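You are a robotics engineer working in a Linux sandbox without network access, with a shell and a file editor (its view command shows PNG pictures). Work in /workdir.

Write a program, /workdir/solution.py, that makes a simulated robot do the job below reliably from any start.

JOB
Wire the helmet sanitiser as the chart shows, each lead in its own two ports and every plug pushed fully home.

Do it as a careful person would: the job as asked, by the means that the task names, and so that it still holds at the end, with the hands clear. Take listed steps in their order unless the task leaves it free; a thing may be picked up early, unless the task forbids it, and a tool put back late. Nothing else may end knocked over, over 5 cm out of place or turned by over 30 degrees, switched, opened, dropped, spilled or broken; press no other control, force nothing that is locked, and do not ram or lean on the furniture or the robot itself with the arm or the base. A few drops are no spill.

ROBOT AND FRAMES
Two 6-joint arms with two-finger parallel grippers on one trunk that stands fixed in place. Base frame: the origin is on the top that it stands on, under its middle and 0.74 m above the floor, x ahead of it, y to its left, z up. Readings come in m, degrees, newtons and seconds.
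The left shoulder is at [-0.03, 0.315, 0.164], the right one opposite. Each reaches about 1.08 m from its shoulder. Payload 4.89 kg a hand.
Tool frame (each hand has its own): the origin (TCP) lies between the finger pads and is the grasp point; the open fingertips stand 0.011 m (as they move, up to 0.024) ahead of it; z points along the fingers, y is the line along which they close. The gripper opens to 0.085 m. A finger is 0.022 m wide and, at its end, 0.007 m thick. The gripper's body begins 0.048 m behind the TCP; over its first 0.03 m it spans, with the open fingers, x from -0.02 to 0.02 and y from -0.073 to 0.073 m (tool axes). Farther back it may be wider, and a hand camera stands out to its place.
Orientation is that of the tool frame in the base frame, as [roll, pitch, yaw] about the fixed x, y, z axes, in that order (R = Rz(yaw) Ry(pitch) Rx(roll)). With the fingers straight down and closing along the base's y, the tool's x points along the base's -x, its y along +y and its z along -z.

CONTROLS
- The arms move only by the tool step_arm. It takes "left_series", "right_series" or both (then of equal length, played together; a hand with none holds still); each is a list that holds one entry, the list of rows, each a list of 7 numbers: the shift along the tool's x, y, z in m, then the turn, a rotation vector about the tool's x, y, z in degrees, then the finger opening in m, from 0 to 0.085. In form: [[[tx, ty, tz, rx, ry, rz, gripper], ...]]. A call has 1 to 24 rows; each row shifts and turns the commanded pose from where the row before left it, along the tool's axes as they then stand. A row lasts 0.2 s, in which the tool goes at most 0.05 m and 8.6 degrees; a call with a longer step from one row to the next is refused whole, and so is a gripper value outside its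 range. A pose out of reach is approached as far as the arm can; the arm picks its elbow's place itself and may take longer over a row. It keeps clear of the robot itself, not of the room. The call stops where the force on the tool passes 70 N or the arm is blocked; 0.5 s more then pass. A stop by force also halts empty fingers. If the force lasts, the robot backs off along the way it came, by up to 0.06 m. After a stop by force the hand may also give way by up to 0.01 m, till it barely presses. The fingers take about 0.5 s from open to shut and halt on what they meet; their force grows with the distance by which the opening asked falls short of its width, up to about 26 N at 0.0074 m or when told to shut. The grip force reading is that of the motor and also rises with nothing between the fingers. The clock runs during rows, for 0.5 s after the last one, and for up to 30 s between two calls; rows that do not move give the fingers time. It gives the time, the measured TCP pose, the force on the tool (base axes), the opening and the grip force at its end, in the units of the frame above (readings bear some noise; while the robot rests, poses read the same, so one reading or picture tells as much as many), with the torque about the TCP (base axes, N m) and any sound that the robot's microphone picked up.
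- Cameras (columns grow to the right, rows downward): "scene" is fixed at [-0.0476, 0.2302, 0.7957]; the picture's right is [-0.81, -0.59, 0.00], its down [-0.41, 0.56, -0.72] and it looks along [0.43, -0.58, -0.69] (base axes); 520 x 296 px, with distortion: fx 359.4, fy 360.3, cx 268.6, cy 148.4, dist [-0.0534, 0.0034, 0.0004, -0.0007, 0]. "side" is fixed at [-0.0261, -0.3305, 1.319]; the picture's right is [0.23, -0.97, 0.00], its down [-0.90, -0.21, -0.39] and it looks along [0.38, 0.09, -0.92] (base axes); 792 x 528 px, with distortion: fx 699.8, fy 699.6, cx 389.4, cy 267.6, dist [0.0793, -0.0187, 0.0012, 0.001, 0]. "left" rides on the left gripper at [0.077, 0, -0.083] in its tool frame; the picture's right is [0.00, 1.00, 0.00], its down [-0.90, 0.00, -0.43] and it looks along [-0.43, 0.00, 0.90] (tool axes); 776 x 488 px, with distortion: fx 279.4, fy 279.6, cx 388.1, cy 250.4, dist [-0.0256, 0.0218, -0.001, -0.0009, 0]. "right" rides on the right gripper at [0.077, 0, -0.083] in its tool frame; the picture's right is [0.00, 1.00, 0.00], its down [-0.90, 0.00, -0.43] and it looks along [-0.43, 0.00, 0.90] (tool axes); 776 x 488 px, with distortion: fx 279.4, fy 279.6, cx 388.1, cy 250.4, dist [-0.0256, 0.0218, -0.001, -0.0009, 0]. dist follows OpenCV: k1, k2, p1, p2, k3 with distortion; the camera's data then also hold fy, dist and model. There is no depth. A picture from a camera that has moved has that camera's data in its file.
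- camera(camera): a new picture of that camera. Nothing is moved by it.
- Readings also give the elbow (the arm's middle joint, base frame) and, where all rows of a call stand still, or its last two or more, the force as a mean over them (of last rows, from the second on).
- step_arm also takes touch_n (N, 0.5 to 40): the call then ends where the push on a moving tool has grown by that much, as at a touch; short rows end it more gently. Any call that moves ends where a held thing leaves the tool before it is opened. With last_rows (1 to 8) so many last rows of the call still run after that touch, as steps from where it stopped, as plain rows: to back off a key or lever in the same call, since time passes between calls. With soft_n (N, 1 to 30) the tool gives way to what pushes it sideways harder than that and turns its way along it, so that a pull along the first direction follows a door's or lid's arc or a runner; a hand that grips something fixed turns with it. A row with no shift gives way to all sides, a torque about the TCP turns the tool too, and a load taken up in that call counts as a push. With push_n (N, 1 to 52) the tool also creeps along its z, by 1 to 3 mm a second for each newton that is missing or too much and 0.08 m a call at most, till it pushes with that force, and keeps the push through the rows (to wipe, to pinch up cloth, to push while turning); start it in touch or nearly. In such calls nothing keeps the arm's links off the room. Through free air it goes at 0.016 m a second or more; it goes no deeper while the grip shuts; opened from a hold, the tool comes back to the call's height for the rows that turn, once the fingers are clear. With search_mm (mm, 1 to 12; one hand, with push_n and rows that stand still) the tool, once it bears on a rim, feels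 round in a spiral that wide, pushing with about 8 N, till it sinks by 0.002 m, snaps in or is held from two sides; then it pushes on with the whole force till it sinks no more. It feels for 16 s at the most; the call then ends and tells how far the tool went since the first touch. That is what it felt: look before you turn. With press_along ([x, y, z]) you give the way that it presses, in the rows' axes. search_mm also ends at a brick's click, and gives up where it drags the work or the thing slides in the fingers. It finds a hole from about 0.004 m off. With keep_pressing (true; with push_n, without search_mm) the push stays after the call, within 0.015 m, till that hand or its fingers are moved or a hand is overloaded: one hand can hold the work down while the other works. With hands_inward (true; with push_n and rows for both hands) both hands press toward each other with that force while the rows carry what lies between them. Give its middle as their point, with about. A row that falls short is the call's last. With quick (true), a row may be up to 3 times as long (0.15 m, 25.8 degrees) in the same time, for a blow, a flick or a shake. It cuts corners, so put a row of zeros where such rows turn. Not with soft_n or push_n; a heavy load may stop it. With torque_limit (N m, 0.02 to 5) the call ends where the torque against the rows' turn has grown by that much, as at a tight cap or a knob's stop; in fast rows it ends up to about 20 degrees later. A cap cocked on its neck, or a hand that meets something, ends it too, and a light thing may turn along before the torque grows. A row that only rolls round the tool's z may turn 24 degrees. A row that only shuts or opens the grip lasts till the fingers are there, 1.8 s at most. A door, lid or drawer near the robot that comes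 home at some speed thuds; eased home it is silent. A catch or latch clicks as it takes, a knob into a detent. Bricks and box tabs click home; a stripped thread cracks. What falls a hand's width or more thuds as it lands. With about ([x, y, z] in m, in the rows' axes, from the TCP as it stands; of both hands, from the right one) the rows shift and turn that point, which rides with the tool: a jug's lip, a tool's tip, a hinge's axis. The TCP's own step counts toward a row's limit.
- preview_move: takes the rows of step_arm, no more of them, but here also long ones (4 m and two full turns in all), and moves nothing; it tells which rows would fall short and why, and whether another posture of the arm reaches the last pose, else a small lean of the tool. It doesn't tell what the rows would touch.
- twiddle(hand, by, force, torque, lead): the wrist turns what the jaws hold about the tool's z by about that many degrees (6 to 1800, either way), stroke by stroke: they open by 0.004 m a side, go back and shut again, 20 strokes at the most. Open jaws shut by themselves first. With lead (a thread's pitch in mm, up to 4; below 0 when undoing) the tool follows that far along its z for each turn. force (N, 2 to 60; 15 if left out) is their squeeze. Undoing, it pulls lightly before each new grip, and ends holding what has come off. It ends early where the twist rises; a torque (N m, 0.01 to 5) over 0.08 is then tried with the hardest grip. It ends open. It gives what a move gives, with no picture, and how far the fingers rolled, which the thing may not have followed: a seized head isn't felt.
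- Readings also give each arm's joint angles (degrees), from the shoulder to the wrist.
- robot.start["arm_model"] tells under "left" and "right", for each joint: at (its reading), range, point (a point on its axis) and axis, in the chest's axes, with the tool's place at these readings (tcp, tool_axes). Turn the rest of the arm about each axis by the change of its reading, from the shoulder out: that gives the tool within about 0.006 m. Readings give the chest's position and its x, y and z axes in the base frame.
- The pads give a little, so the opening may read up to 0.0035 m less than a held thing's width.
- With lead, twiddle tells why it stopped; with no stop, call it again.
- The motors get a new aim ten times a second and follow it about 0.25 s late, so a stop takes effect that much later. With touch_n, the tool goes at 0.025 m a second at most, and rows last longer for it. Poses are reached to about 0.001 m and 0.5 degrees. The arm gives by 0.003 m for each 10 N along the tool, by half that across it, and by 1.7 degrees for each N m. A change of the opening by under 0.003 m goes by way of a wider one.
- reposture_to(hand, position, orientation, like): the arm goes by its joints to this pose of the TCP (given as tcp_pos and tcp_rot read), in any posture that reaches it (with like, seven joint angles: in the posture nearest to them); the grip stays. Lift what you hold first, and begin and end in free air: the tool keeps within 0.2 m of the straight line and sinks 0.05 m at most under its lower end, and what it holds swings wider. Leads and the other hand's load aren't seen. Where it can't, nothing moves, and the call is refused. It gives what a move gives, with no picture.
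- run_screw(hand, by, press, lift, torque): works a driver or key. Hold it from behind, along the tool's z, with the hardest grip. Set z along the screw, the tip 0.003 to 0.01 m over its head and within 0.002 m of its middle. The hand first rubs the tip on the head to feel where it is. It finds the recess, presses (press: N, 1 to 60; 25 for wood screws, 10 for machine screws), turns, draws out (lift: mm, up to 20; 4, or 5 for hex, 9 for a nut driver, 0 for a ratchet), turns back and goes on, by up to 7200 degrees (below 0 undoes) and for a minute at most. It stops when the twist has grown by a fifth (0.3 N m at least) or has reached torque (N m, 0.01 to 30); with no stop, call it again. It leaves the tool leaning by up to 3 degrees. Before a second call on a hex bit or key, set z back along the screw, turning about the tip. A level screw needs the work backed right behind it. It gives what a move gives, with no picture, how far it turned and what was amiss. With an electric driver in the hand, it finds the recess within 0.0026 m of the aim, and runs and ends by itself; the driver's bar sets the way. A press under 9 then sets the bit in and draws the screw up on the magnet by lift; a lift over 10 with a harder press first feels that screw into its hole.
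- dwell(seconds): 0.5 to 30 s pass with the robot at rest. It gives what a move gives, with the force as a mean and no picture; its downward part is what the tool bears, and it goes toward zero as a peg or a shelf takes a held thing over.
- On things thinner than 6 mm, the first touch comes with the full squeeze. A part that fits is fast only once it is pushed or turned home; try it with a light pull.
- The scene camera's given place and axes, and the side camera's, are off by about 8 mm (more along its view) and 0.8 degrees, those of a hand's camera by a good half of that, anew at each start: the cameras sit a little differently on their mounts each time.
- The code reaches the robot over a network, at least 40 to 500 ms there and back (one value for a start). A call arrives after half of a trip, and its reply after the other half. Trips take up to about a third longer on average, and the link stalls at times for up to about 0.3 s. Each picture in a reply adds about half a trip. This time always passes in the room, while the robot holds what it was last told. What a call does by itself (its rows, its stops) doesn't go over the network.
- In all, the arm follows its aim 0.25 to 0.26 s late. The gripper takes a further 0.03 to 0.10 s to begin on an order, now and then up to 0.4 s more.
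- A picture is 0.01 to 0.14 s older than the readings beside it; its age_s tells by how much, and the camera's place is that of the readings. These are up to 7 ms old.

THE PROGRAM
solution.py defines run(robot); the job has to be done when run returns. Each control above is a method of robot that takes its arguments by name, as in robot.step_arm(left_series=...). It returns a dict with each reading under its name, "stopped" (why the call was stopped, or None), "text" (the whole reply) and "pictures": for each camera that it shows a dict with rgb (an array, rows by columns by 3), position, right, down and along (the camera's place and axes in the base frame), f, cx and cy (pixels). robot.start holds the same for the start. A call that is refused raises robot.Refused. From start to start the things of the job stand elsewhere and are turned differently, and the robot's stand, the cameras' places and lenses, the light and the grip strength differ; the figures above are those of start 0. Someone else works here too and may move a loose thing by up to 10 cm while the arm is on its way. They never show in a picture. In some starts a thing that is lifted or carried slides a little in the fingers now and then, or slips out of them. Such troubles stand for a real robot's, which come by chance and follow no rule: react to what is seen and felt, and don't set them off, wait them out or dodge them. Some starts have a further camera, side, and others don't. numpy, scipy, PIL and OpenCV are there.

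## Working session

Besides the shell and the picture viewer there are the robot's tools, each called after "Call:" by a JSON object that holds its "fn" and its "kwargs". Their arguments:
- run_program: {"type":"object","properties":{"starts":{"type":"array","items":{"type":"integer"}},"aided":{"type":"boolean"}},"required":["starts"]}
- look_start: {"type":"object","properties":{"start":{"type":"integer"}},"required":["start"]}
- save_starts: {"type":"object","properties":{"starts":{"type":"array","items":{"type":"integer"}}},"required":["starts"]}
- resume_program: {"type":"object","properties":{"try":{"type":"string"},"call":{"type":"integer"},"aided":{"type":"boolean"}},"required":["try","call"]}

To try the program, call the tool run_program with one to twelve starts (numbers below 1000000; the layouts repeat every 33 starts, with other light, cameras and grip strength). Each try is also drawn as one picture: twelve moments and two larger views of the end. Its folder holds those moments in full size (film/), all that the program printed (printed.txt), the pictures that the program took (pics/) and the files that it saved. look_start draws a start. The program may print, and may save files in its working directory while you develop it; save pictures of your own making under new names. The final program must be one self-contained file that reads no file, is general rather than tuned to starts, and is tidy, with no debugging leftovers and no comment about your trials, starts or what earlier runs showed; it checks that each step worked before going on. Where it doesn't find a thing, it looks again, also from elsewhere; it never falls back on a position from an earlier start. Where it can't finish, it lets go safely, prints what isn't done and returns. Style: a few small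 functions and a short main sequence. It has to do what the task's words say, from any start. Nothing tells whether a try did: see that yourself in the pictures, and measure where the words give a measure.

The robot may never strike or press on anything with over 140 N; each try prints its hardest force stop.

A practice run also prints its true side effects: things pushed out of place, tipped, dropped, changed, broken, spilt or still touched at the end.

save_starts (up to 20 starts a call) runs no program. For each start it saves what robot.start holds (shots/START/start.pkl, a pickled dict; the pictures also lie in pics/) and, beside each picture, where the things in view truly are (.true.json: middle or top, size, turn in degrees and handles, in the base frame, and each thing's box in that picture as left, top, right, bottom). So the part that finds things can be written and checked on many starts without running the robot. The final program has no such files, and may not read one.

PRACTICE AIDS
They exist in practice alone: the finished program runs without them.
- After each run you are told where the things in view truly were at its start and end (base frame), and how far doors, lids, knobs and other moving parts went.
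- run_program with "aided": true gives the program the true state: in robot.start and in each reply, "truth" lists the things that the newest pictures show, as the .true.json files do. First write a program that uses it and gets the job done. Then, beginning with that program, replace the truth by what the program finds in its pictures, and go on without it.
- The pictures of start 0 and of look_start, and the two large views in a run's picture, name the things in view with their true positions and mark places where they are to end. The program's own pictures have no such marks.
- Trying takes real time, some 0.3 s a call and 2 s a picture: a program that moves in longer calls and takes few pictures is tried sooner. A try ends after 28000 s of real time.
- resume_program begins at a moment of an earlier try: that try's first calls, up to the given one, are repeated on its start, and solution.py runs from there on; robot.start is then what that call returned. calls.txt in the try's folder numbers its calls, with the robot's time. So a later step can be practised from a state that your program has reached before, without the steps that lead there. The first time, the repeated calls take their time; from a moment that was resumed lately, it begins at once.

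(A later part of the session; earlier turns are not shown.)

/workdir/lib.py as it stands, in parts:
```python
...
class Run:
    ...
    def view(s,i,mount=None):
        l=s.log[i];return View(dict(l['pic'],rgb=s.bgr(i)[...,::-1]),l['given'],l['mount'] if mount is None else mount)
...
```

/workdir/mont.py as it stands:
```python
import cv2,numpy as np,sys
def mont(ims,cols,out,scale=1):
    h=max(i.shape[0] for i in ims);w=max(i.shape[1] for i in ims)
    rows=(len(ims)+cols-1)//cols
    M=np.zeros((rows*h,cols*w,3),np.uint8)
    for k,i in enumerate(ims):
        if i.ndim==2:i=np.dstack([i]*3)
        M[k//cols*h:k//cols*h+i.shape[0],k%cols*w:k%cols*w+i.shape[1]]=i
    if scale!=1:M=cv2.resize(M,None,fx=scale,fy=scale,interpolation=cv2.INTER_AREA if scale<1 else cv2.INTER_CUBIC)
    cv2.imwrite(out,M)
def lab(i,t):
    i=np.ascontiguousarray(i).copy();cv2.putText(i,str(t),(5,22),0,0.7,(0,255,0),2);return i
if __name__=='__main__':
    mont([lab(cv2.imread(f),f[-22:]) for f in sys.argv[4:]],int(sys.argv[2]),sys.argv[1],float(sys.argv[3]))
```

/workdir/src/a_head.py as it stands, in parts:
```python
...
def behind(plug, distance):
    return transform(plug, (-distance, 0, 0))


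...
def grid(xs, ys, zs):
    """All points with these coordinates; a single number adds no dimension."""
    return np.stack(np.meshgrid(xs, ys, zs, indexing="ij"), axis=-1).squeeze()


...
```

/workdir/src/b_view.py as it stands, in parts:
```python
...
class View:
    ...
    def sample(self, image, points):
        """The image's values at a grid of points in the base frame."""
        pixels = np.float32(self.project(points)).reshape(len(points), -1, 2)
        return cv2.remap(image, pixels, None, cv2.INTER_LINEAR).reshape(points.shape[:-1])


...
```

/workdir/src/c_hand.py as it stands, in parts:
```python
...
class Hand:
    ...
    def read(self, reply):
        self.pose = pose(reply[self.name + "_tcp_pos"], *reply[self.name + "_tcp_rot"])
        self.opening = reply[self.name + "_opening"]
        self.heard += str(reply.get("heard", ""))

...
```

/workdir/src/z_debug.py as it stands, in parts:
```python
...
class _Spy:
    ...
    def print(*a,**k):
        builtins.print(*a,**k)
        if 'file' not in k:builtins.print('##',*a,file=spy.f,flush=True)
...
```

```bash
cd /workdir && python3 rep.py 013; grep -n "ACT\|options\|##\|heard" runs/013_start11/trace.txt | cut -c1-230 | head -70
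```

```text
start11 [2 F aU 3 U aO a1 a1 a1 1 TO TO] grip 24 gap -1.3..-0.2 err L5 R11 P9/9 none [] extra 0 touch 4 slide 1.4 presses 5
start13 [F' 2' 1' 3' TU' U' O'] grip 31 gap -1.4..0.7 err L3 R4 P6/4 none [] extra 0 touch 0 slide 0.8 presses 6
start14 [U 2 F 3 a1 O 1] grip 22 gap -1.3..0.7 err L2 R7 P5/6 none [] extra 0 touch 0 slide 0.6 presses 6
start15 [U 2 F' 3' aO' 1' aO' O'] grip 42 gap -1.5..0.3 err L4 R13 P6/4 none [] extra 0 touch 2 slide 1.0 presses 6
start17 [F 2 U 3 a1 aO a1 a3 a3 a3 3 TO aO] grip 37 pop gap -1.5..0.8 err L18 R18 P9/10 none [46, 46, 46, 46, 46, 46, 56, 56, 56, 56, 56, 56, 58, 58, 58, 58, 58, 58, 58, 58, 60, 60, 60, 60, 60, 60, 60, 60, 62, 62, 62, 62, 62, 62, 62, 62, 64, 64, 64, 64, 64, 64, 64, 64] extra 10 touch 5 slide 0.6 presses 5
start18 [2 F O 1 aU a3 U a3 a3 a3 3] grip 41 gap -1.2..0.3 err L3 R6 P8/8 none [] extra 0 touch 6 slide 1.1 presses 6
95:62   # options 1 connect 5.48 (390,11) set_aside 5.46 (320,57) tow 3.06 (212,119) clutter 0.00
96:62   # options FAN connect 0.17 (390,-365) set_aside 0.75 (362,-361) tow 3.08 (152,-350) clutter 0.00
97:62   # options 2 connect 0.08 (390,-45) set_aside 0.68 (362,-36) tow 3.05 (230,-18) clutter 0.00
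98:62   # options UV LAMP connect 0.13 (391,-225) set_aside 0.74 (345,-237) tow 9.17 (202,-141) clutter 0.00
99:62   # options 3 connect 5.19 (390,-101) set_aside 1.14 (320,-113) tow 3.04 (265,-316) clutter 0.00
100:62   # options OZONE connect 14.31 (390,135) set_aside 1.65 (362,-160) tow 3.04 (245,20) clutter 0.00
102:63   # ACT connect 2 left (340.5,-30.1,7.0|0.0,0.0,-10.0) (389.9,-45.0,40.0|0.0,0.0,0.0)
116:74 press<connect<do_next l 10 {'push_n': 18, 'about': [-0.02189731850811354, 0.00019856095289659675, 0.023691837473605423], 'search_mm': 6} 98.8 [369.6 -45.   60.6] [179.7, 7.0, 179.9] f [0.3, -0.3, 1.0] o 0.014 23.9 stopped i
135:85   # options FAN connect 0.18 (390,-365) set_aside 0.76 (362,-361) tow 3.10 (132,-346) clutter 0.00
136:85   # options 1 set_aside 5.14 (320,57) tow 3.16 (140,42) clutter 0.00
137:85   # options UV LAMP set_aside 0.68 (362,-222) tow 7.27 (267,-86) clutter 0.00
138:85   # options 3 set_aside 1.10 (320,-113) tow 3.09 (221,-276) clutter 0.00
139:85   # options OZONE set_aside 1.01 (362,-160) tow 3.07 (214,18) clutter 0.00
141:86   # ACT connect FAN left (292.2,-355.7,7.0|0.0,0.0,-7.1) (390.5,-365.0,40.2|0.0,0.0,0.0)
156:98 press<connect<do_next l 10 {'push_n': 18, 'about': [-0.023929164619349394, 0.0002936896348696934, 0.023411117236923917], 'search_mm': 6} 132.9 [ 367.8 -364.6   59.9] [179.9, 7.2, 179.6] f [-1.4, 0.7, -0.8] o 0.0139 23.8 sto
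175:109   # options 1 connect 5.12 (390,11) set_aside 4.06 (362,-160) tow 3.10 (171,103) clutter 0.00
176:109   # options UV LAMP set_aside 0.68 (362,-222) tow 8.21 (262,-82) clutter 0.00
177:109   # options 3 connect 5.20 (390,-101) set_aside 1.10 (320,-113) tow 3.05 (256,-320) clutter 0.00
178:109   # options OZONE connect 10.00 (390,135) set_aside 1.01 (362,-160) tow 3.05 (235,20) clutter 0.00
180:110   # ACT set_aside UV LAMP left (306.2,-224.6,8.9|0.0,2.3,-7.7) (361.8,-221.6,7.0|0.0,0.0,0.0)
206:127   # options 1 set_aside 1.90 (362,-160) tow 3.13 (151,64) clutter 0.00
207:127   # options UV LAMP set_aside 0.65 (362,-222) tow 3.06 (241,-209) clutter 0.00
208:127   # options 3 connect 0.51 (390,-101) set_aside 1.06 (362,-129) tow 3.46 (225,-304) clutter 0.00
209:127   # options OZONE set_aside 1.01 (362,-160) tow 3.05 (235,20) clutter 0.00
211:128   # ACT connect 3 left (364.7,-303.5,7.0|0.0,0.0,7.7) (389.8,-100.5,39.9|0.0,0.0,0.0)
225:139 press<connect<do_next l 10 {'push_n': 18, 'about': [-0.02279753384033454, 0.000742407064372159, 0.022144880345727782], 'search_mm': 6} 194.2 [369.  -99.4  58.9] [179.9, 7.3, 178.9] f [-1.1, 0.8, -0.2] o 0.0141 24.0 stopped
244:150   # options 1 connect 5.11 (390,11) set_aside 1.01 (362,73) tow 3.12 (156,77) clutter 0.00
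245:150   # options UV LAMP connect 0.04 (391,-225) set_aside 0.64 (362,-222) clutter 0.00
246:150   # options OZONE connect 5.30 (390,135) set_aside 1.01 (362,-160) tow 3.05 (235,20) clutter 0.00
248:151   # ACT connect UV LAMP left (360.2,-221.2,7.0|0.0,0.0,-0.6) (390.7,-225.0,39.8|0.0,0.0,0.0)
263:163 press<connect<do_next l 10 {'push_n': 18, 'about': [-0.023775602564875015, 0.00010000725725307997, 0.02420384351681342], 'search_mm': 6} 225.9 [ 368.  -224.8   60.9] [179.9, 7.0, 179.8] f [-1.2, 0.0, -0.3] o 0.014 23.8 sto
282:174   # options 1 connect 5.07 (390,11) set_aside 1.04 (362,57) tow 3.10 (171,104) clutter 0.00
283:174   # options OZONE connect 5.29 (390,135) set_aside 1.01 (362,-160) tow 3.05 (236,13) clutter 0.00
285:175   # ACT set_aside OZONE left (346.3,26.0,7.0|0.0,0.0,6.2) (361.8,-159.6,7.0|0.0,0.0,0.0)
310:191   # options 1 set_aside 0.70 (362,42) tow 3.12 (156,77) clutter 0.00
311:191   # options OZONE set_aside 3.05 (320,135) clutter 0.00
313:192   # ACT set_aside 1 left (331.0,104.0,8.8|-0.0,2.9,-0.1) (361.8,41.9,7.0|0.0,0.0,0.0)
339:209   # options 1 set_aside 0.65 (362,26) tow 3.15 (163,13) clutter 0.00
340:209   # options OZONE set_aside 1.11 (362,104) clutter 0.00
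342:210   # ACT set_aside 1 left (360.7,36.0,8.7|0.0,3.2,-13.5) (361.8,26.4,7.0|0.0,0.0,0.0)
368:227   # options 1 set_aside 0.65 (362,26) clutter 0.00
369:227   # options OZONE set_aside 1.11 (362,104) clutter 0.00
371:228   # ACT set_aside 1 left (361.9,22.9,9.3|0.0,2.3,-15.3) (361.8,26.4,7.0|0.0,0.0,0.0)
397:245   # options 1 connect 0.05 (390,11) set_aside 0.65 (362,26) tow 3.12 (187,52) clutter 0.00
398:245   # options OZONE set_aside 1.11 (362,104) clutter 0.00
400:246   # ACT connect 1 left (362.4,25.0,7.0|0.0,0.0,-16.3) (390.0,10.6,40.1|0.0,0.0,0.0)
414:257 press<connect<do_next l 10 {'push_n': 18, 'about': [-0.022738536615137105, 8.376241778765162e-05, 0.023145127246553463], 'search_mm': 6} 361.7 [368.6  10.3  59.9] [179.7, 7.3, 179.6] f [-1.6, -1.2, 0.3] o 0.014 23.9 stoppe
433:268   # options OZONE set_aside 0.81 (362,104) clutter 0.00
434:## Looking again: no hand gets at the loose plugs
449:276   # options OZONE set_aside 0.81 (362,104) clutter 0.00
450:## Looking again: no hand gets at the loose plugs
465:284   # options OZONE set_aside 0.81 (362,104) clutter 0.00
466:## Looking again: no hand gets at the loose plugs
481:292   # options OZONE set_aside 0.81 (362,104) clutter 0.00
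482:## Looking again: no hand gets at the loose plugs
497:300   # options OZONE set_aside 0.81 (362,104) clutter 0.00
498:## Looking again: no hand gets at the loose plugs
513:308   # options OZONE set_aside 0.81 (362,104) clutter 0.00
514:## Looking again: no hand gets at the loose plugs
529:316   # options OZONE set_aside 0.81 (362,104) clutter 0.00
530:## Looking again: no hand gets at the loose plugs
545:324   # options OZONE set_aside 0.81 (362,104) clutter 0.00
546:## Looking again: no hand gets at the loose plugs
561:332   # options OZONE set_aside 0.81 (362,104) clutter 0.00
562:## Looking again: no hand gets at the loose plugs
577:340   # options OZONE set_aside 0.81 (362,104) clutter 0.00
578:## Looking again: no hand gets at the loose plugs
593:348   # options OZONE set_aside 0.81 (362,104) clutter 0.00
594:## Looking again: no hand gets at the loose plugs
609:356   # options OZONE set_aside 0.81 (362,104) clutter 0.00
```

```bash
cd /workdir && cat show.py; grep -n "ACT\|##\|heard" runs/013_start17/trace.txt | cut -c1-130 | head -50
```

```text
from lib import *
# show.py cols scale RUN:idx,idx ...
ims=[]
for a in sys.argv[3:]:
    r,idx=a.split(':');R=Run(r)
    idx=[i for i,l in enumerate(R.log) if idx[1:] in l['who']] if idx[0]=='@' else eval(idx+',')
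    ims+=[lab(R.bgr(i),'%s #%d'%(r[9:],i)) for i in idx]
mont(ims,int(sys.argv[1]),'v/a.png',float(sys.argv[2]))
102:63   # ACT connect FAN left (252.1,-332.3,7.0|0.0,0.0,-12.5) (390.1,-364.9,39.7|0.0,0.0,0.0)
116:74 press<connect<do_next l 10 {'push_n': 18, 'about': [-0.0213339166704578, 0.00011359902072628462, 0.022892425638027642], 'se
141:86   # ACT connect 2 left (310.2,27.6,7.0|0.0,0.0,12.7) (389.8,-44.8,40.0|0.0,0.0,0.0)
155:97 press<connect<do_next l 10 {'push_n': 18, 'about': [-0.021889526735437082, 0.00019621551345769766, 0.022579660270135755], '
179:109   # ACT connect UV LAMP left (347.2,-168.2,7.0|0.0,0.0,34.4) (389.5,-224.6,40.1|0.0,0.0,0.0)
193:120 press<connect<do_next l 10 {'push_n': 18, 'about': [-0.022100068138799923, 9.478837919372507e-05, 0.022349512553646533], '
216:132   # ACT connect 3 left (375.7,-258.4,7.0|0.0,0.0,10.3) (389.8,-99.8,39.9|0.0,0.0,0.0)
230:143 press<connect<do_next l 10 {'push_n': 18, 'about': [-0.022727686341277163, 0.0005710022092076067, 0.023950145269517203], '
252:155   # ACT set_aside 1 left (335.8,123.1,7.0|0.0,0.0,6.1) (361.5,11.0,7.0|0.0,0.0,0.0)
293:179   # ACT set_aside OZONE left (389.9,-100.1,40.1|-0.0,-0.2,-1.3) (361.5,104.0,7.0|0.0,0.0,0.0)
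301:185 move<carry<set_aside l 4  231.4 [338.3 -99.5  84.7] [179.8, 8.1, 179.4] f [0.1, -0.5, 0.5] o 0.0139 36.5  {'heard': 'pop'}
322:196   # ACT set_aside 1 left (355.2,2.3,20.1|0.0,3.0,-34.2) (361.5,-159.5,7.0|0.0,0.0,0.0)
412:238   # ACT set_aside 3 left (344.8,15.7,7.0|0.0,0.0,-34.4) (361.5,-97.5,7.0|0.0,0.0,0.0)
441:255   # ACT set_aside 3 left (359.2,-100.2,9.7|-0.0,2.4,-10.3) (361.5,-144.0,7.0|0.0,0.0,0.0)
471:273   # ACT set_aside 3 left (359.3,-152.7,7.0|0.0,0.0,-22.3) (361.5,-144.0,7.0|0.0,0.0,0.0)
501:291   # ACT connect 3 left (359.3,-148.9,7.0|0.0,0.0,-20.8) (389.8,-99.8,39.9|0.0,0.0,0.0)
515:302 press<connect<do_next l 10 {'push_n': 18, 'about': [-0.022332646974087565, -0.00023423979153925145, 0.022999275628373363],
537:314   # ACT tow OZONE left (311.1,-132.3,7.0|0.0,0.0,113.4) (334.8,-187.3,27.0|0.0,0.0,113.4)
559:327   # ACT set_aside OZONE left (277.0,-108.9,12.9|0.0,2.8,110.8) (361.5,104.0,7.0|0.0,0.0,0.0)
590:## Looking again: no hand gets at the loose plugs
607:## Looking again: no hand gets at the loose plugs
624:## Looking again: no hand gets at the loose plugs
641:## Looking again: no hand gets at the loose plugs
658:## Looking again: no hand gets at the loose plugs
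675:## Looking again: no hand gets at the loose plugs
692:## Looking again: no hand gets at the loose plugs
709:## Looking again: no hand gets at the loose plugs
726:## Looking again: no hand gets at the loose plugs
743:## Looking again: no hand gets at the loose plugs
760:## Looking again: no hand gets at the loose plugs
764:## Not done: the yellow plug is not home in port OZONE
765:## Not done: the red plug is not home in port 1
```

```bash
cd /workdir && sed -n 252,293p runs/013_start17/trace.txt | cut -c1-260; grep -n "ACT\|options" runs/013_start18/trace.txt | cut -c1-150 | tail -24
```

```text
155   # ACT set_aside 1 left (335.8,123.1,7.0|0.0,0.0,6.1) (361.5,11.0,7.0|0.0,0.0,0.0)
156 move<take_hold<carry l 9  193.3 [315.2 121.7  85. ] [179.9, 8.0, -174.0] f [0.4, 0.0, 0.7] o 0.028 0.1  
157 refit<take_hold<carry PIC 43 r(321,122,7;4,0) r(375,-365,40;0,0) y(304,71,7;-27,0) y(375,-100,40;-1,1) b(375,-45,40;0,1) b(375,-225,40;0,0)
157   # fit_plug refit1 red (336.5,123.6,7.0|0.0,0.0,4.4) d(0.7,0.4,0.0|0.0,0.0,-1.7) err 0.010
158 move<feel<take_hold l 14 {'touch_n': 5} 197.3 [314.7 121.5  26.9] [-179.8, 8.1, -175.5] f [-0.1, 0.4, -0.3] o 0.028 0.1  
159 set_grip<take_hold<carry l 2  198.6 [314.7 121.5  26.9] [-179.8, 8.1, -175.5] f [-0.6, -0.4, -0.1] o 0.014 37.3  
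160 refit<take_hold<carry PIC 44 r(321,122,7;4,0) r(375,-365,40;0,0) y(304,71,7;-27,0) y(375,-100,40;-1,1) b(375,-45,40;0,1) b(375,-225,40;0,0)
160   # fit_plug refit1 red (336.5,123.4,7.0|0.0,0.0,4.8) d(0.0,-0.1,0.0|0.0,0.0,0.3) err 0.021
161 move<carry<set_aside l 5  200.7 [314.5 121.8  84. ] [-179.7, 8.1, -175.5] f [-0.9, 0.3, -0.3] o 0.014 36.7  
162 move<carry<set_aside l 7  202.8 [338.5  11.2  84. ] [-179.8, 8.1, 179.8] f [-0.5, 1.7, 0.4] o 0.014 37.0  
163 move<feel<set_aside l 13 {'touch_n': 5} 205.7 [338.9  10.6  40.7] [-179.8, 8.1, 179.8] f [0.3, -0.1, 1.3] o 0.014 37.0 stopped in row 11 (left hand): the force on the tool changed by as much as was asked; the commanded pose now l 
164 move<feel<set_aside l 2  206.8 [339.   10.7  41.6] [-179.8, 8.1, 179.8] f [-0.4, 0.4, 0.1] o 0.014 37.1  
165 set_grip<release<set_aside l 2  208.1 [339.   10.7  41.6] [-179.8, 8.1, 179.8] f [-0.3, 0.4, 0.9] o 0.0278 0.1  
166 move<release<set_aside l 4  209.6 [335.1  10.6  89.7] [-179.8, 8.1, 179.8] f [0.0, -0.7, -0.4] o 0.0278 0.2  
167 reaches<views_from<stereo_views l every row is in reach
168 move<views_from<stereo_views l 8  212.1 [ 319.4 -184.6  259.4] [180.0, -3.8, 179.9] f [0.2, -0.3, -0.8] o 0.0278 0.1  
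169 views_from<stereo_views<take_stock PIC 45 r(345,11,21;-34,0) r(375,-365,40;0,0) y(333,23,7;-32,0) y(375,-100,40;-1,1) b(375,-45,40;0,1) b(375,-225,40;0,0)
170 reaches<views_from<stereo_views l every row is in reach
171 move<views_from<stereo_views l 5  214.4 [318.6 -45.  259.7] [-179.9, -3.8, 179.9] f [0.6, 0.7, 0.0] o 0.0278 0.1  
172 views_from<stereo_views<take_stock PIC 46 r(345,11,21;-34,0) r(375,-365,40;0,0) y(333,23,7;-32,0) y(375,-100,40;-1,1) b(375,-45,40;0,1) b(375,-225,40;0,0)
172   # fit_plug plug_at2 blue (389.4,-44.7,40.0|0.0,0.0,0.0) d(-0.4,0.1,0.0|0.0,0.0,0.0) err 0.018
172   # fit_plug plug_at2 yellow (389.4,-99.4,39.9|0.0,0.0,0.0) d(-0.4,0.5,0.0|0.0,0.0,0.0) err 0.015
172   # fit_plug plug_at2 blue (390.2,-225.0,40.1|0.0,0.0,0.0) d(0.7,-0.3,0.0|0.0,0.0,0.0) err 0.023
172   # fit_plug plug_at2 red (393.0,-364.6,39.7|0.0,0.0,0.0) d(2.9,0.3,0.0|0.0,0.0,0.0) err 0.083
172   # fit_plug find_loose2 red (357.6,3.1,19.5|-0.0,2.0,-32.9)  err 0.036
172   # fit_plug find_loose yellow NONE 0.618
172   # fit_plug find_loose yellow NONE 0.679
172   # fit_plug find_loose yellow NONE 0.558
172   # fit_plug find_loose yellow NONE 0.580
172   # fit_plug find_loose yellow NONE 0.824
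172   # fit_plug find_loose yellow NONE 0.806
173 reaches<views_from<stereo_views l every row is in reach
174 move<views_from<stereo_views l 3  218.8 [319.8 -24.2 199.3] [180.0, 0.1, 179.9] f [0.6, 0.0, 0.3] o 0.0278 0.1  
175 views_from<stereo_views<take_stock PIC 47 r(345,11,21;-34,0) r(375,-365,40;0,0) y(333,23,7;-32,0) y(375,-100,40;-1,1) b(375,-45,40;0,1) b(375,-225,40;0,0)
176 reaches<views_from<stereo_views l every row is in reach
177 move<views_from<stereo_views l 5  221.1 [319.6 113.7 199. ] [-179.9, 0.2, 179.9] f [-0.7, 0.2, 0.5] o 0.0278 0.1  
178 views_from<stereo_views<take_stock PIC 48 r(345,11,21;-34,0) r(375,-365,40;0,0) y(333,23,7;-32,0) y(375,-100,40;-1,1) b(375,-45,40;0,1) b(375,-225,40;0,0)
178   # fit_plug find_loose2 yellow (389.9,-100.1,40.1|-0.0,-0.2,-1.3)  err 0.013
178   # options 1 set_aside 1.54 (361,57) clutter 0.84
178   # options OZONE set_aside 1.08 (361,104) tow 5.99 (181,-98) clutter 0.00
179 reaches<ready_to_carry<do_next l every row is in reach
179   # ACT set_aside OZONE left (389.9,-100.1,40.1|-0.0,-0.2,-1.3) (361.5,104.0,7.0|0.0,0.0,0.0)
177:109   # options OZONE connect 0.78 (390,135) set_aside 1.44 (362,135) tow 3.06 (240,156) clutter 0.00
178:109   # options 3 connect 3.27 (390,-100) set_aside 2.92 (362,-97) tow 3.03 (259,-186) clutter 0.00
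180:110   # ACT connect OZONE left (358.8,147.6,7.0|0.0,0.0,2.1) (389.7,135.3,40.2|0.0,0.0,0.0)
214:133   # options 1 connect 0.10 (390,11) set_aside 0.69 (362,42) tow 3.10 (193,103) clutter 0.00
215:133   # options UV LAMP connect 1.64 (390,-225) set_aside 1.41 (362,-221) tow 8.62 (167,-129) clutter 0.70
216:133   # options 3 connect 3.17 (390,-100) set_aside 2.74 (362,-97) tow 3.03 (259,-186) clutter 0.00
218:134   # ACT connect 1 left (353.0,95.1,7.0|0.0,0.0,-3.2) (389.8,10.9,40.3|0.0,0.0,0.0)
251:156   # options UV LAMP connect 1.56 (390,-225) set_aside 1.33 (362,-221) tow 8.46 (235,-83) clutter 0.63
252:156   # options 3 connect 3.20 (390,-100) set_aside 2.77 (362,-97) tow 3.03 (259,-186) clutter 0.00
254:157   # ACT set_aside UV LAMP left (262.8,-203.6,7.0|0.0,0.0,-15.3) (361.6,-221.2,7.0|0.0,0.0,0.0)
280:174   # options UV LAMP connect 2.09 (390,-225) set_aside 2.70 (362,-237) tow 2.66 (250,-209) clutter 0.39
281:174   # options 3 set_aside 1.69 (362,-128) tow 2.33 (259,-196) clutter 1.00
283:175   # ACT set_aside 3 left (379.6,-194.1,12.0|0.0,-4.8,0.9) (361.6,-128.2,7.0|0.0,0.0,0.0)
310:193   # options UV LAMP connect 0.05 (390,-225) set_aside 0.65 (362,-221) tow 3.05 (248,-213) clutter 0.00
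311:193   # options 3 set_aside 0.65 (362,-113) tow 3.03 (275,-144) clutter 0.00
313:194   # ACT connect UV LAMP left (357.6,-220.4,7.0|0.0,0.0,3.5) (390.3,-224.6,40.1|0.0,0.0,0.0)
347:217   # options 3 set_aside 0.66 (362,-113) tow 3.05 (271,-164) clutter 0.00
349:218   # ACT set_aside 3 left (376.0,-127.5,10.5|0.0,-0.9,19.1) (361.6,-112.7,7.0|0.0,0.0,0.0)
375:235   # options 3 set_aside 0.65 (362,-113) tow 3.03 (273,-125) clutter 0.00
377:236   # ACT set_aside 3 left (363.3,-111.2,10.4|0.0,-3.0,8.9) (361.6,-112.7,7.0|0.0,0.0,0.0)
403:253   # options 3 set_aside 0.65 (362,-113) tow 3.03 (273,-127) clutter 0.00
405:254   # ACT set_aside 3 left (362.8,-112.8,11.1|0.0,-2.1,9.2) (361.6,-112.7,7.0|0.0,0.0,0.0)
431:271   # options 3 connect 0.04 (390,-100) set_aside 0.65 (362,-113) tow 3.03 (276,-126) clutter 0.00
433:272   # ACT connect 3 left (365.5,-111.9,7.0|0.0,0.0,9.1) (389.6,-100.0,39.9|0.0,0.0,0.0)
```

```bash
cd /workdir && python3 show.py 2 1.0 013_start17:41,42,45,46
```

```text
(no output)
```

View /workdir/v/a.png

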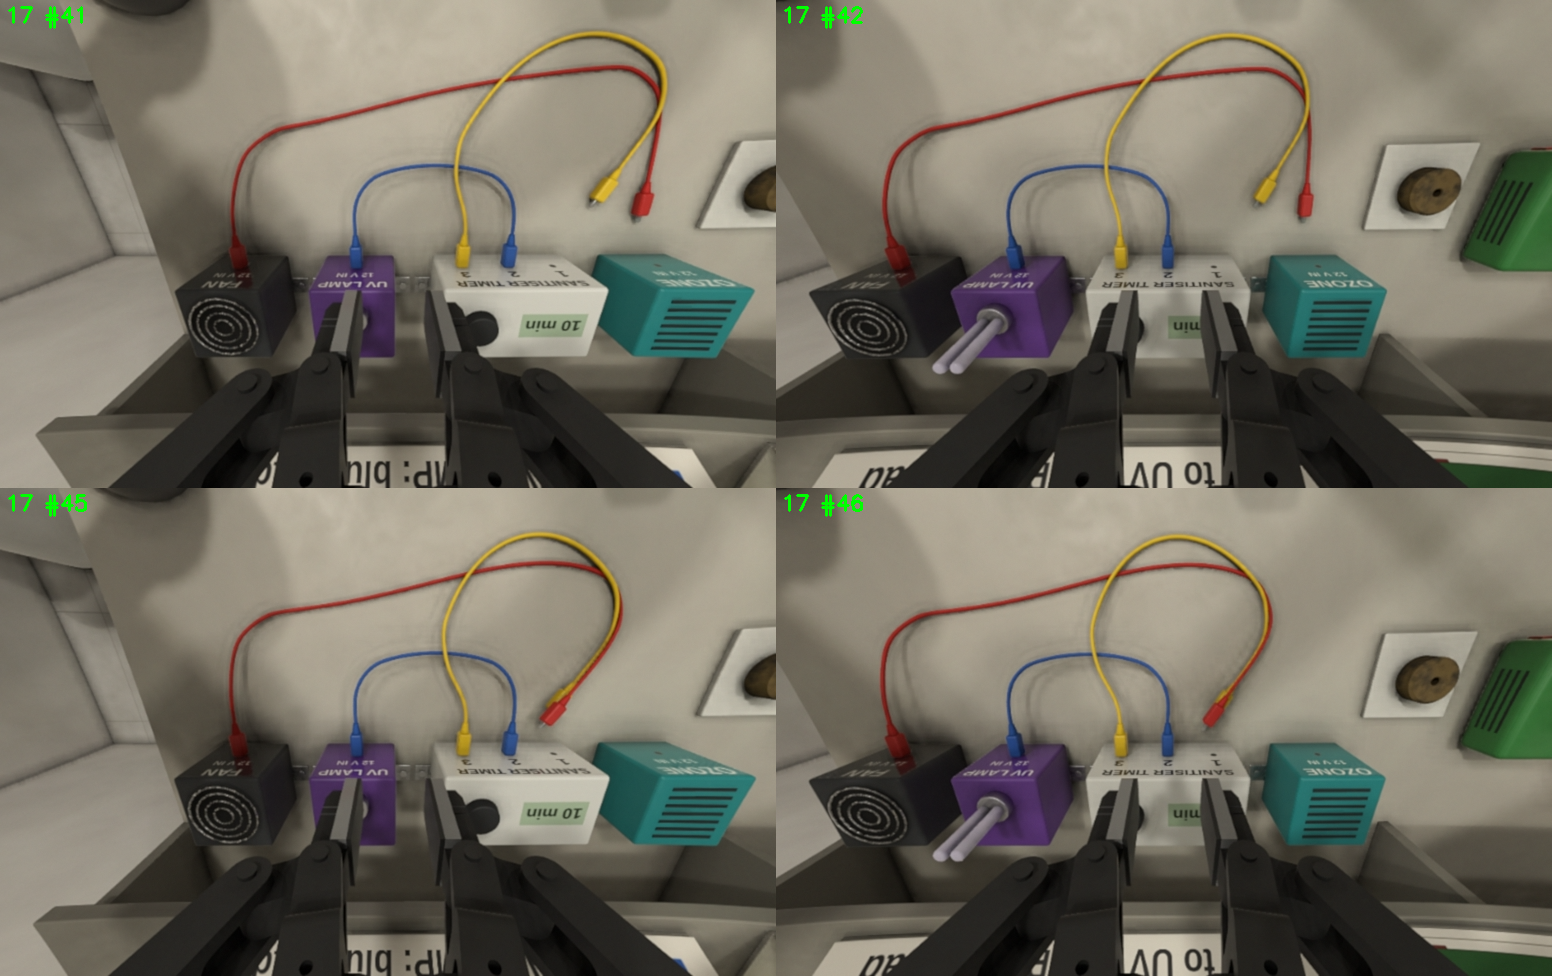

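```bash
cd /workdir && cat > top.py <<'E'
from lib import *
# top.py cols RUN ... : each stock-taking as a top view (z=0.01), x up
ims=[]
for r in sys.argv[2:]:
    r,_,sel=r.partition(':');R=Run(r);tr=open(R.d+'/trace.txt').read()
    acts=[(int(n),{'connect':'','set_aside':'a','tow':'T'}[a]+m[0]) for n,a,m in re.findall(r'(\d+) +# ACT (\w+) (\S+)',tr)]
    for k,s in enumerate(R.states):
        if sel and k not in eval('np.r_['+sel.replace('-',':')+']'):continue
        if s['i']+1>=len(R.log):continue
        v=R.view(s['i']+1);o=s['ports']['OZONE'];c=0.0017
        g=grid(o[0]-np.arange(-0.03,0.3,c),o[1]-np.arange(-0.08,0.58,c),0.015)
        im=np.uint8(np.clip(np.dstack([v.sample(np.ascontiguousarray(v.rgb[...,j]),g) for j in(2,1,0)])*170/np.median(v.sample(v.grey,g)),0,255))
        nxt=R.states[k+1]['n'] if k+1<len(R.states) else 1e9
        ims.append(lab(im,'%s.%d %s'%(r[9:],k,' '.join(a for n,a in acts if s['n']<n<=nxt))))
mont(ims,int(sys.argv[1]),'v/a.png',1.0)
E
python3 top.py 4 013_start13:0-8 013_start18:0-8 013_start11:0-8 013_start15:3-7
```

```text
(no output)
```

View /workdir/v/a.png

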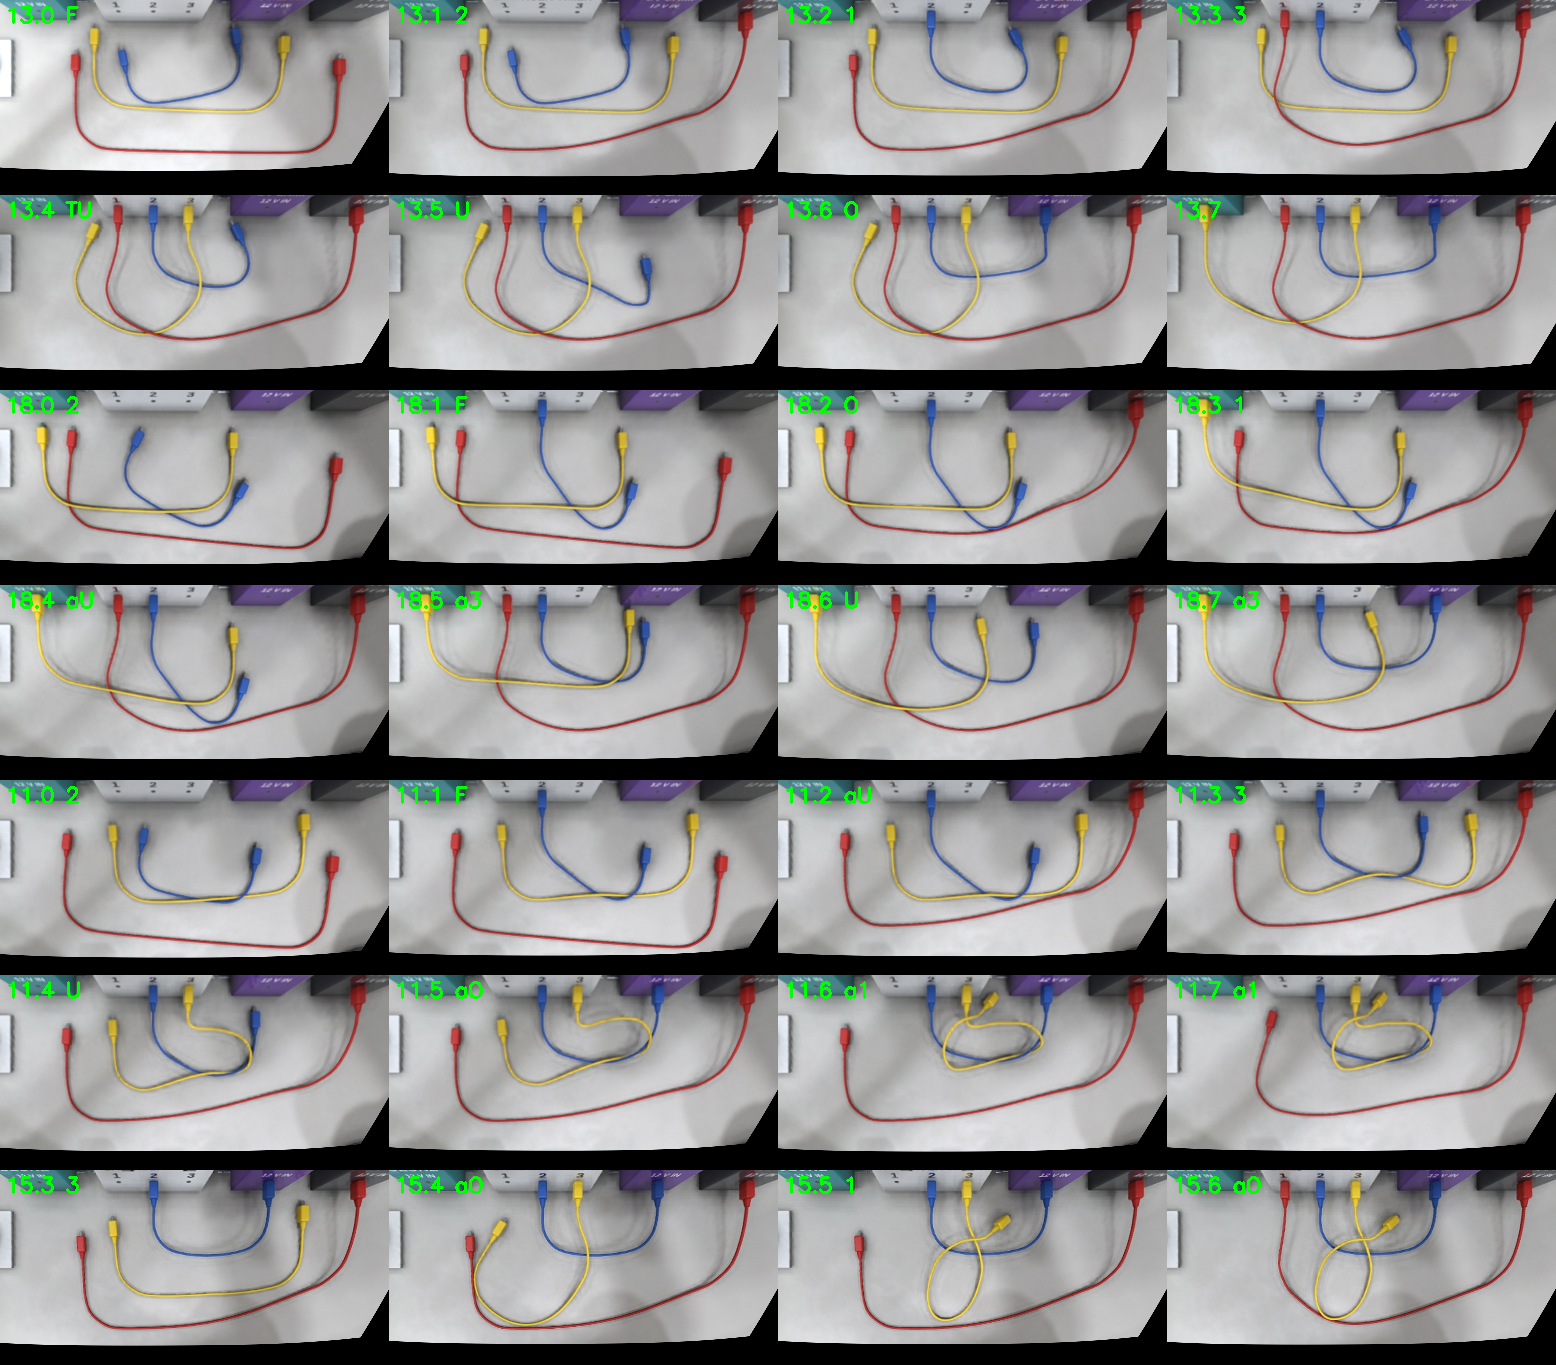

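```bash
cd /workdir && cat > t8.py <<'E'
from lib import *
for d in sorted(glob.glob(f'runs/{sys.argv[1]}_start*')):
    R=Run(d);rows=[]
    for f in R.fits:
        if f['who']!='find_loose' or f['fit'] is None:continue
        T=[t for t in R.log[f['i']]['truth'] if t['name'].startswith(f['colour'])]
        if not T:continue
        m=behind(f['fit'],0.015);t=min(T,key=lambda t:np.linalg.norm(m-t['centre']))
        rows.append(np.r_[(m-t['centre'])*1000,t['centre'][2]*1000,-np.degrees(np.arcsin(f['fit'][2,0])),t.get('tilt',0)-90,f['err']*100,f['i']])
    r=np.array(rows);fl=r[:,3]<7.6
    print(d[9:],'flat n',fl.sum(),'dz',r[fl,2].min().round(1),r[fl,2].max().round(1),'pitch',r[fl,4].min().round(1),r[fl,4].max().round(1),'dxy',abs(r[fl,:2]).max(axis=0))
    print(r[~fl][:6])
E
python3 t8.py 013
```

```text
start11 flat n 26 dz -0.7 3.7 pitch -2.1 3.2 dxy [1.7 1.9]
[[ -0.8   0.7   2.    8.    2.3  -2.    1.7  24. ]
 [ -0.7   0.4   1.5   8.    2.3  -2.    1.9  30. ]
 [ -2.2   0.3   4.9  15.   17.9 -26.    5.   50. ]
 [ -2.    0.2   4.5  15.   17.9 -26.    4.6  54. ]
 [ -1.9  -0.1   4.9  15.   18.1 -26.    4.4  58. ]
 [ -2.1   0.2   4.3  15.   18.1 -26.    4.5  62. ]]
start13 flat n 23 dz -2.7 1.4 pitch -2.6 3.5 dxy [2.3 1.2]
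[]
start14 flat n 23 dz -1.1 1.1 pitch -0.8 3.0 dxy [0.9 0.9]
[]
start15 flat n 22 dz -0.8 2.5 pitch -3.0 2.1 dxy [1.3 1.6]
[[ -0.3  -0.1   1.2  13.   10.9 -17.    3.4  46. ]
 [ -0.7   0.2   1.1  13.   10.4 -17.    3.8  52. ]]
start17 flat n 26 dz -2.8 5.1 pitch -8.4 3.0 dxy [1.1 1.9]
[[ -0.    0.3  -1.   21.    2.    0.    3.6  46. ]
 [ -0.1   0.3   0.1  40.   -0.2   1.    1.3  48. ]
 [ -0.2  -0.3  -0.1  21.    3.    1.    4.   52. ]
 [ -2.4  -2.5   2.9  12.    3.7 -10.    5.   52. ]
 [ -2.5  -2.7   3.2  12.    2.9 -10.    5.1  52. ]
 [  3.9   0.1  -0.3  40.   -5.7   0.    8.4  56. ]]
start18 flat n 27 dz -1.5 6.1 pitch -4.8 3.1 dxy [1.7 2.1]
[[-0.1  0.6  2.2  8.  -0.9 -3.   1.9 56. ]]
```

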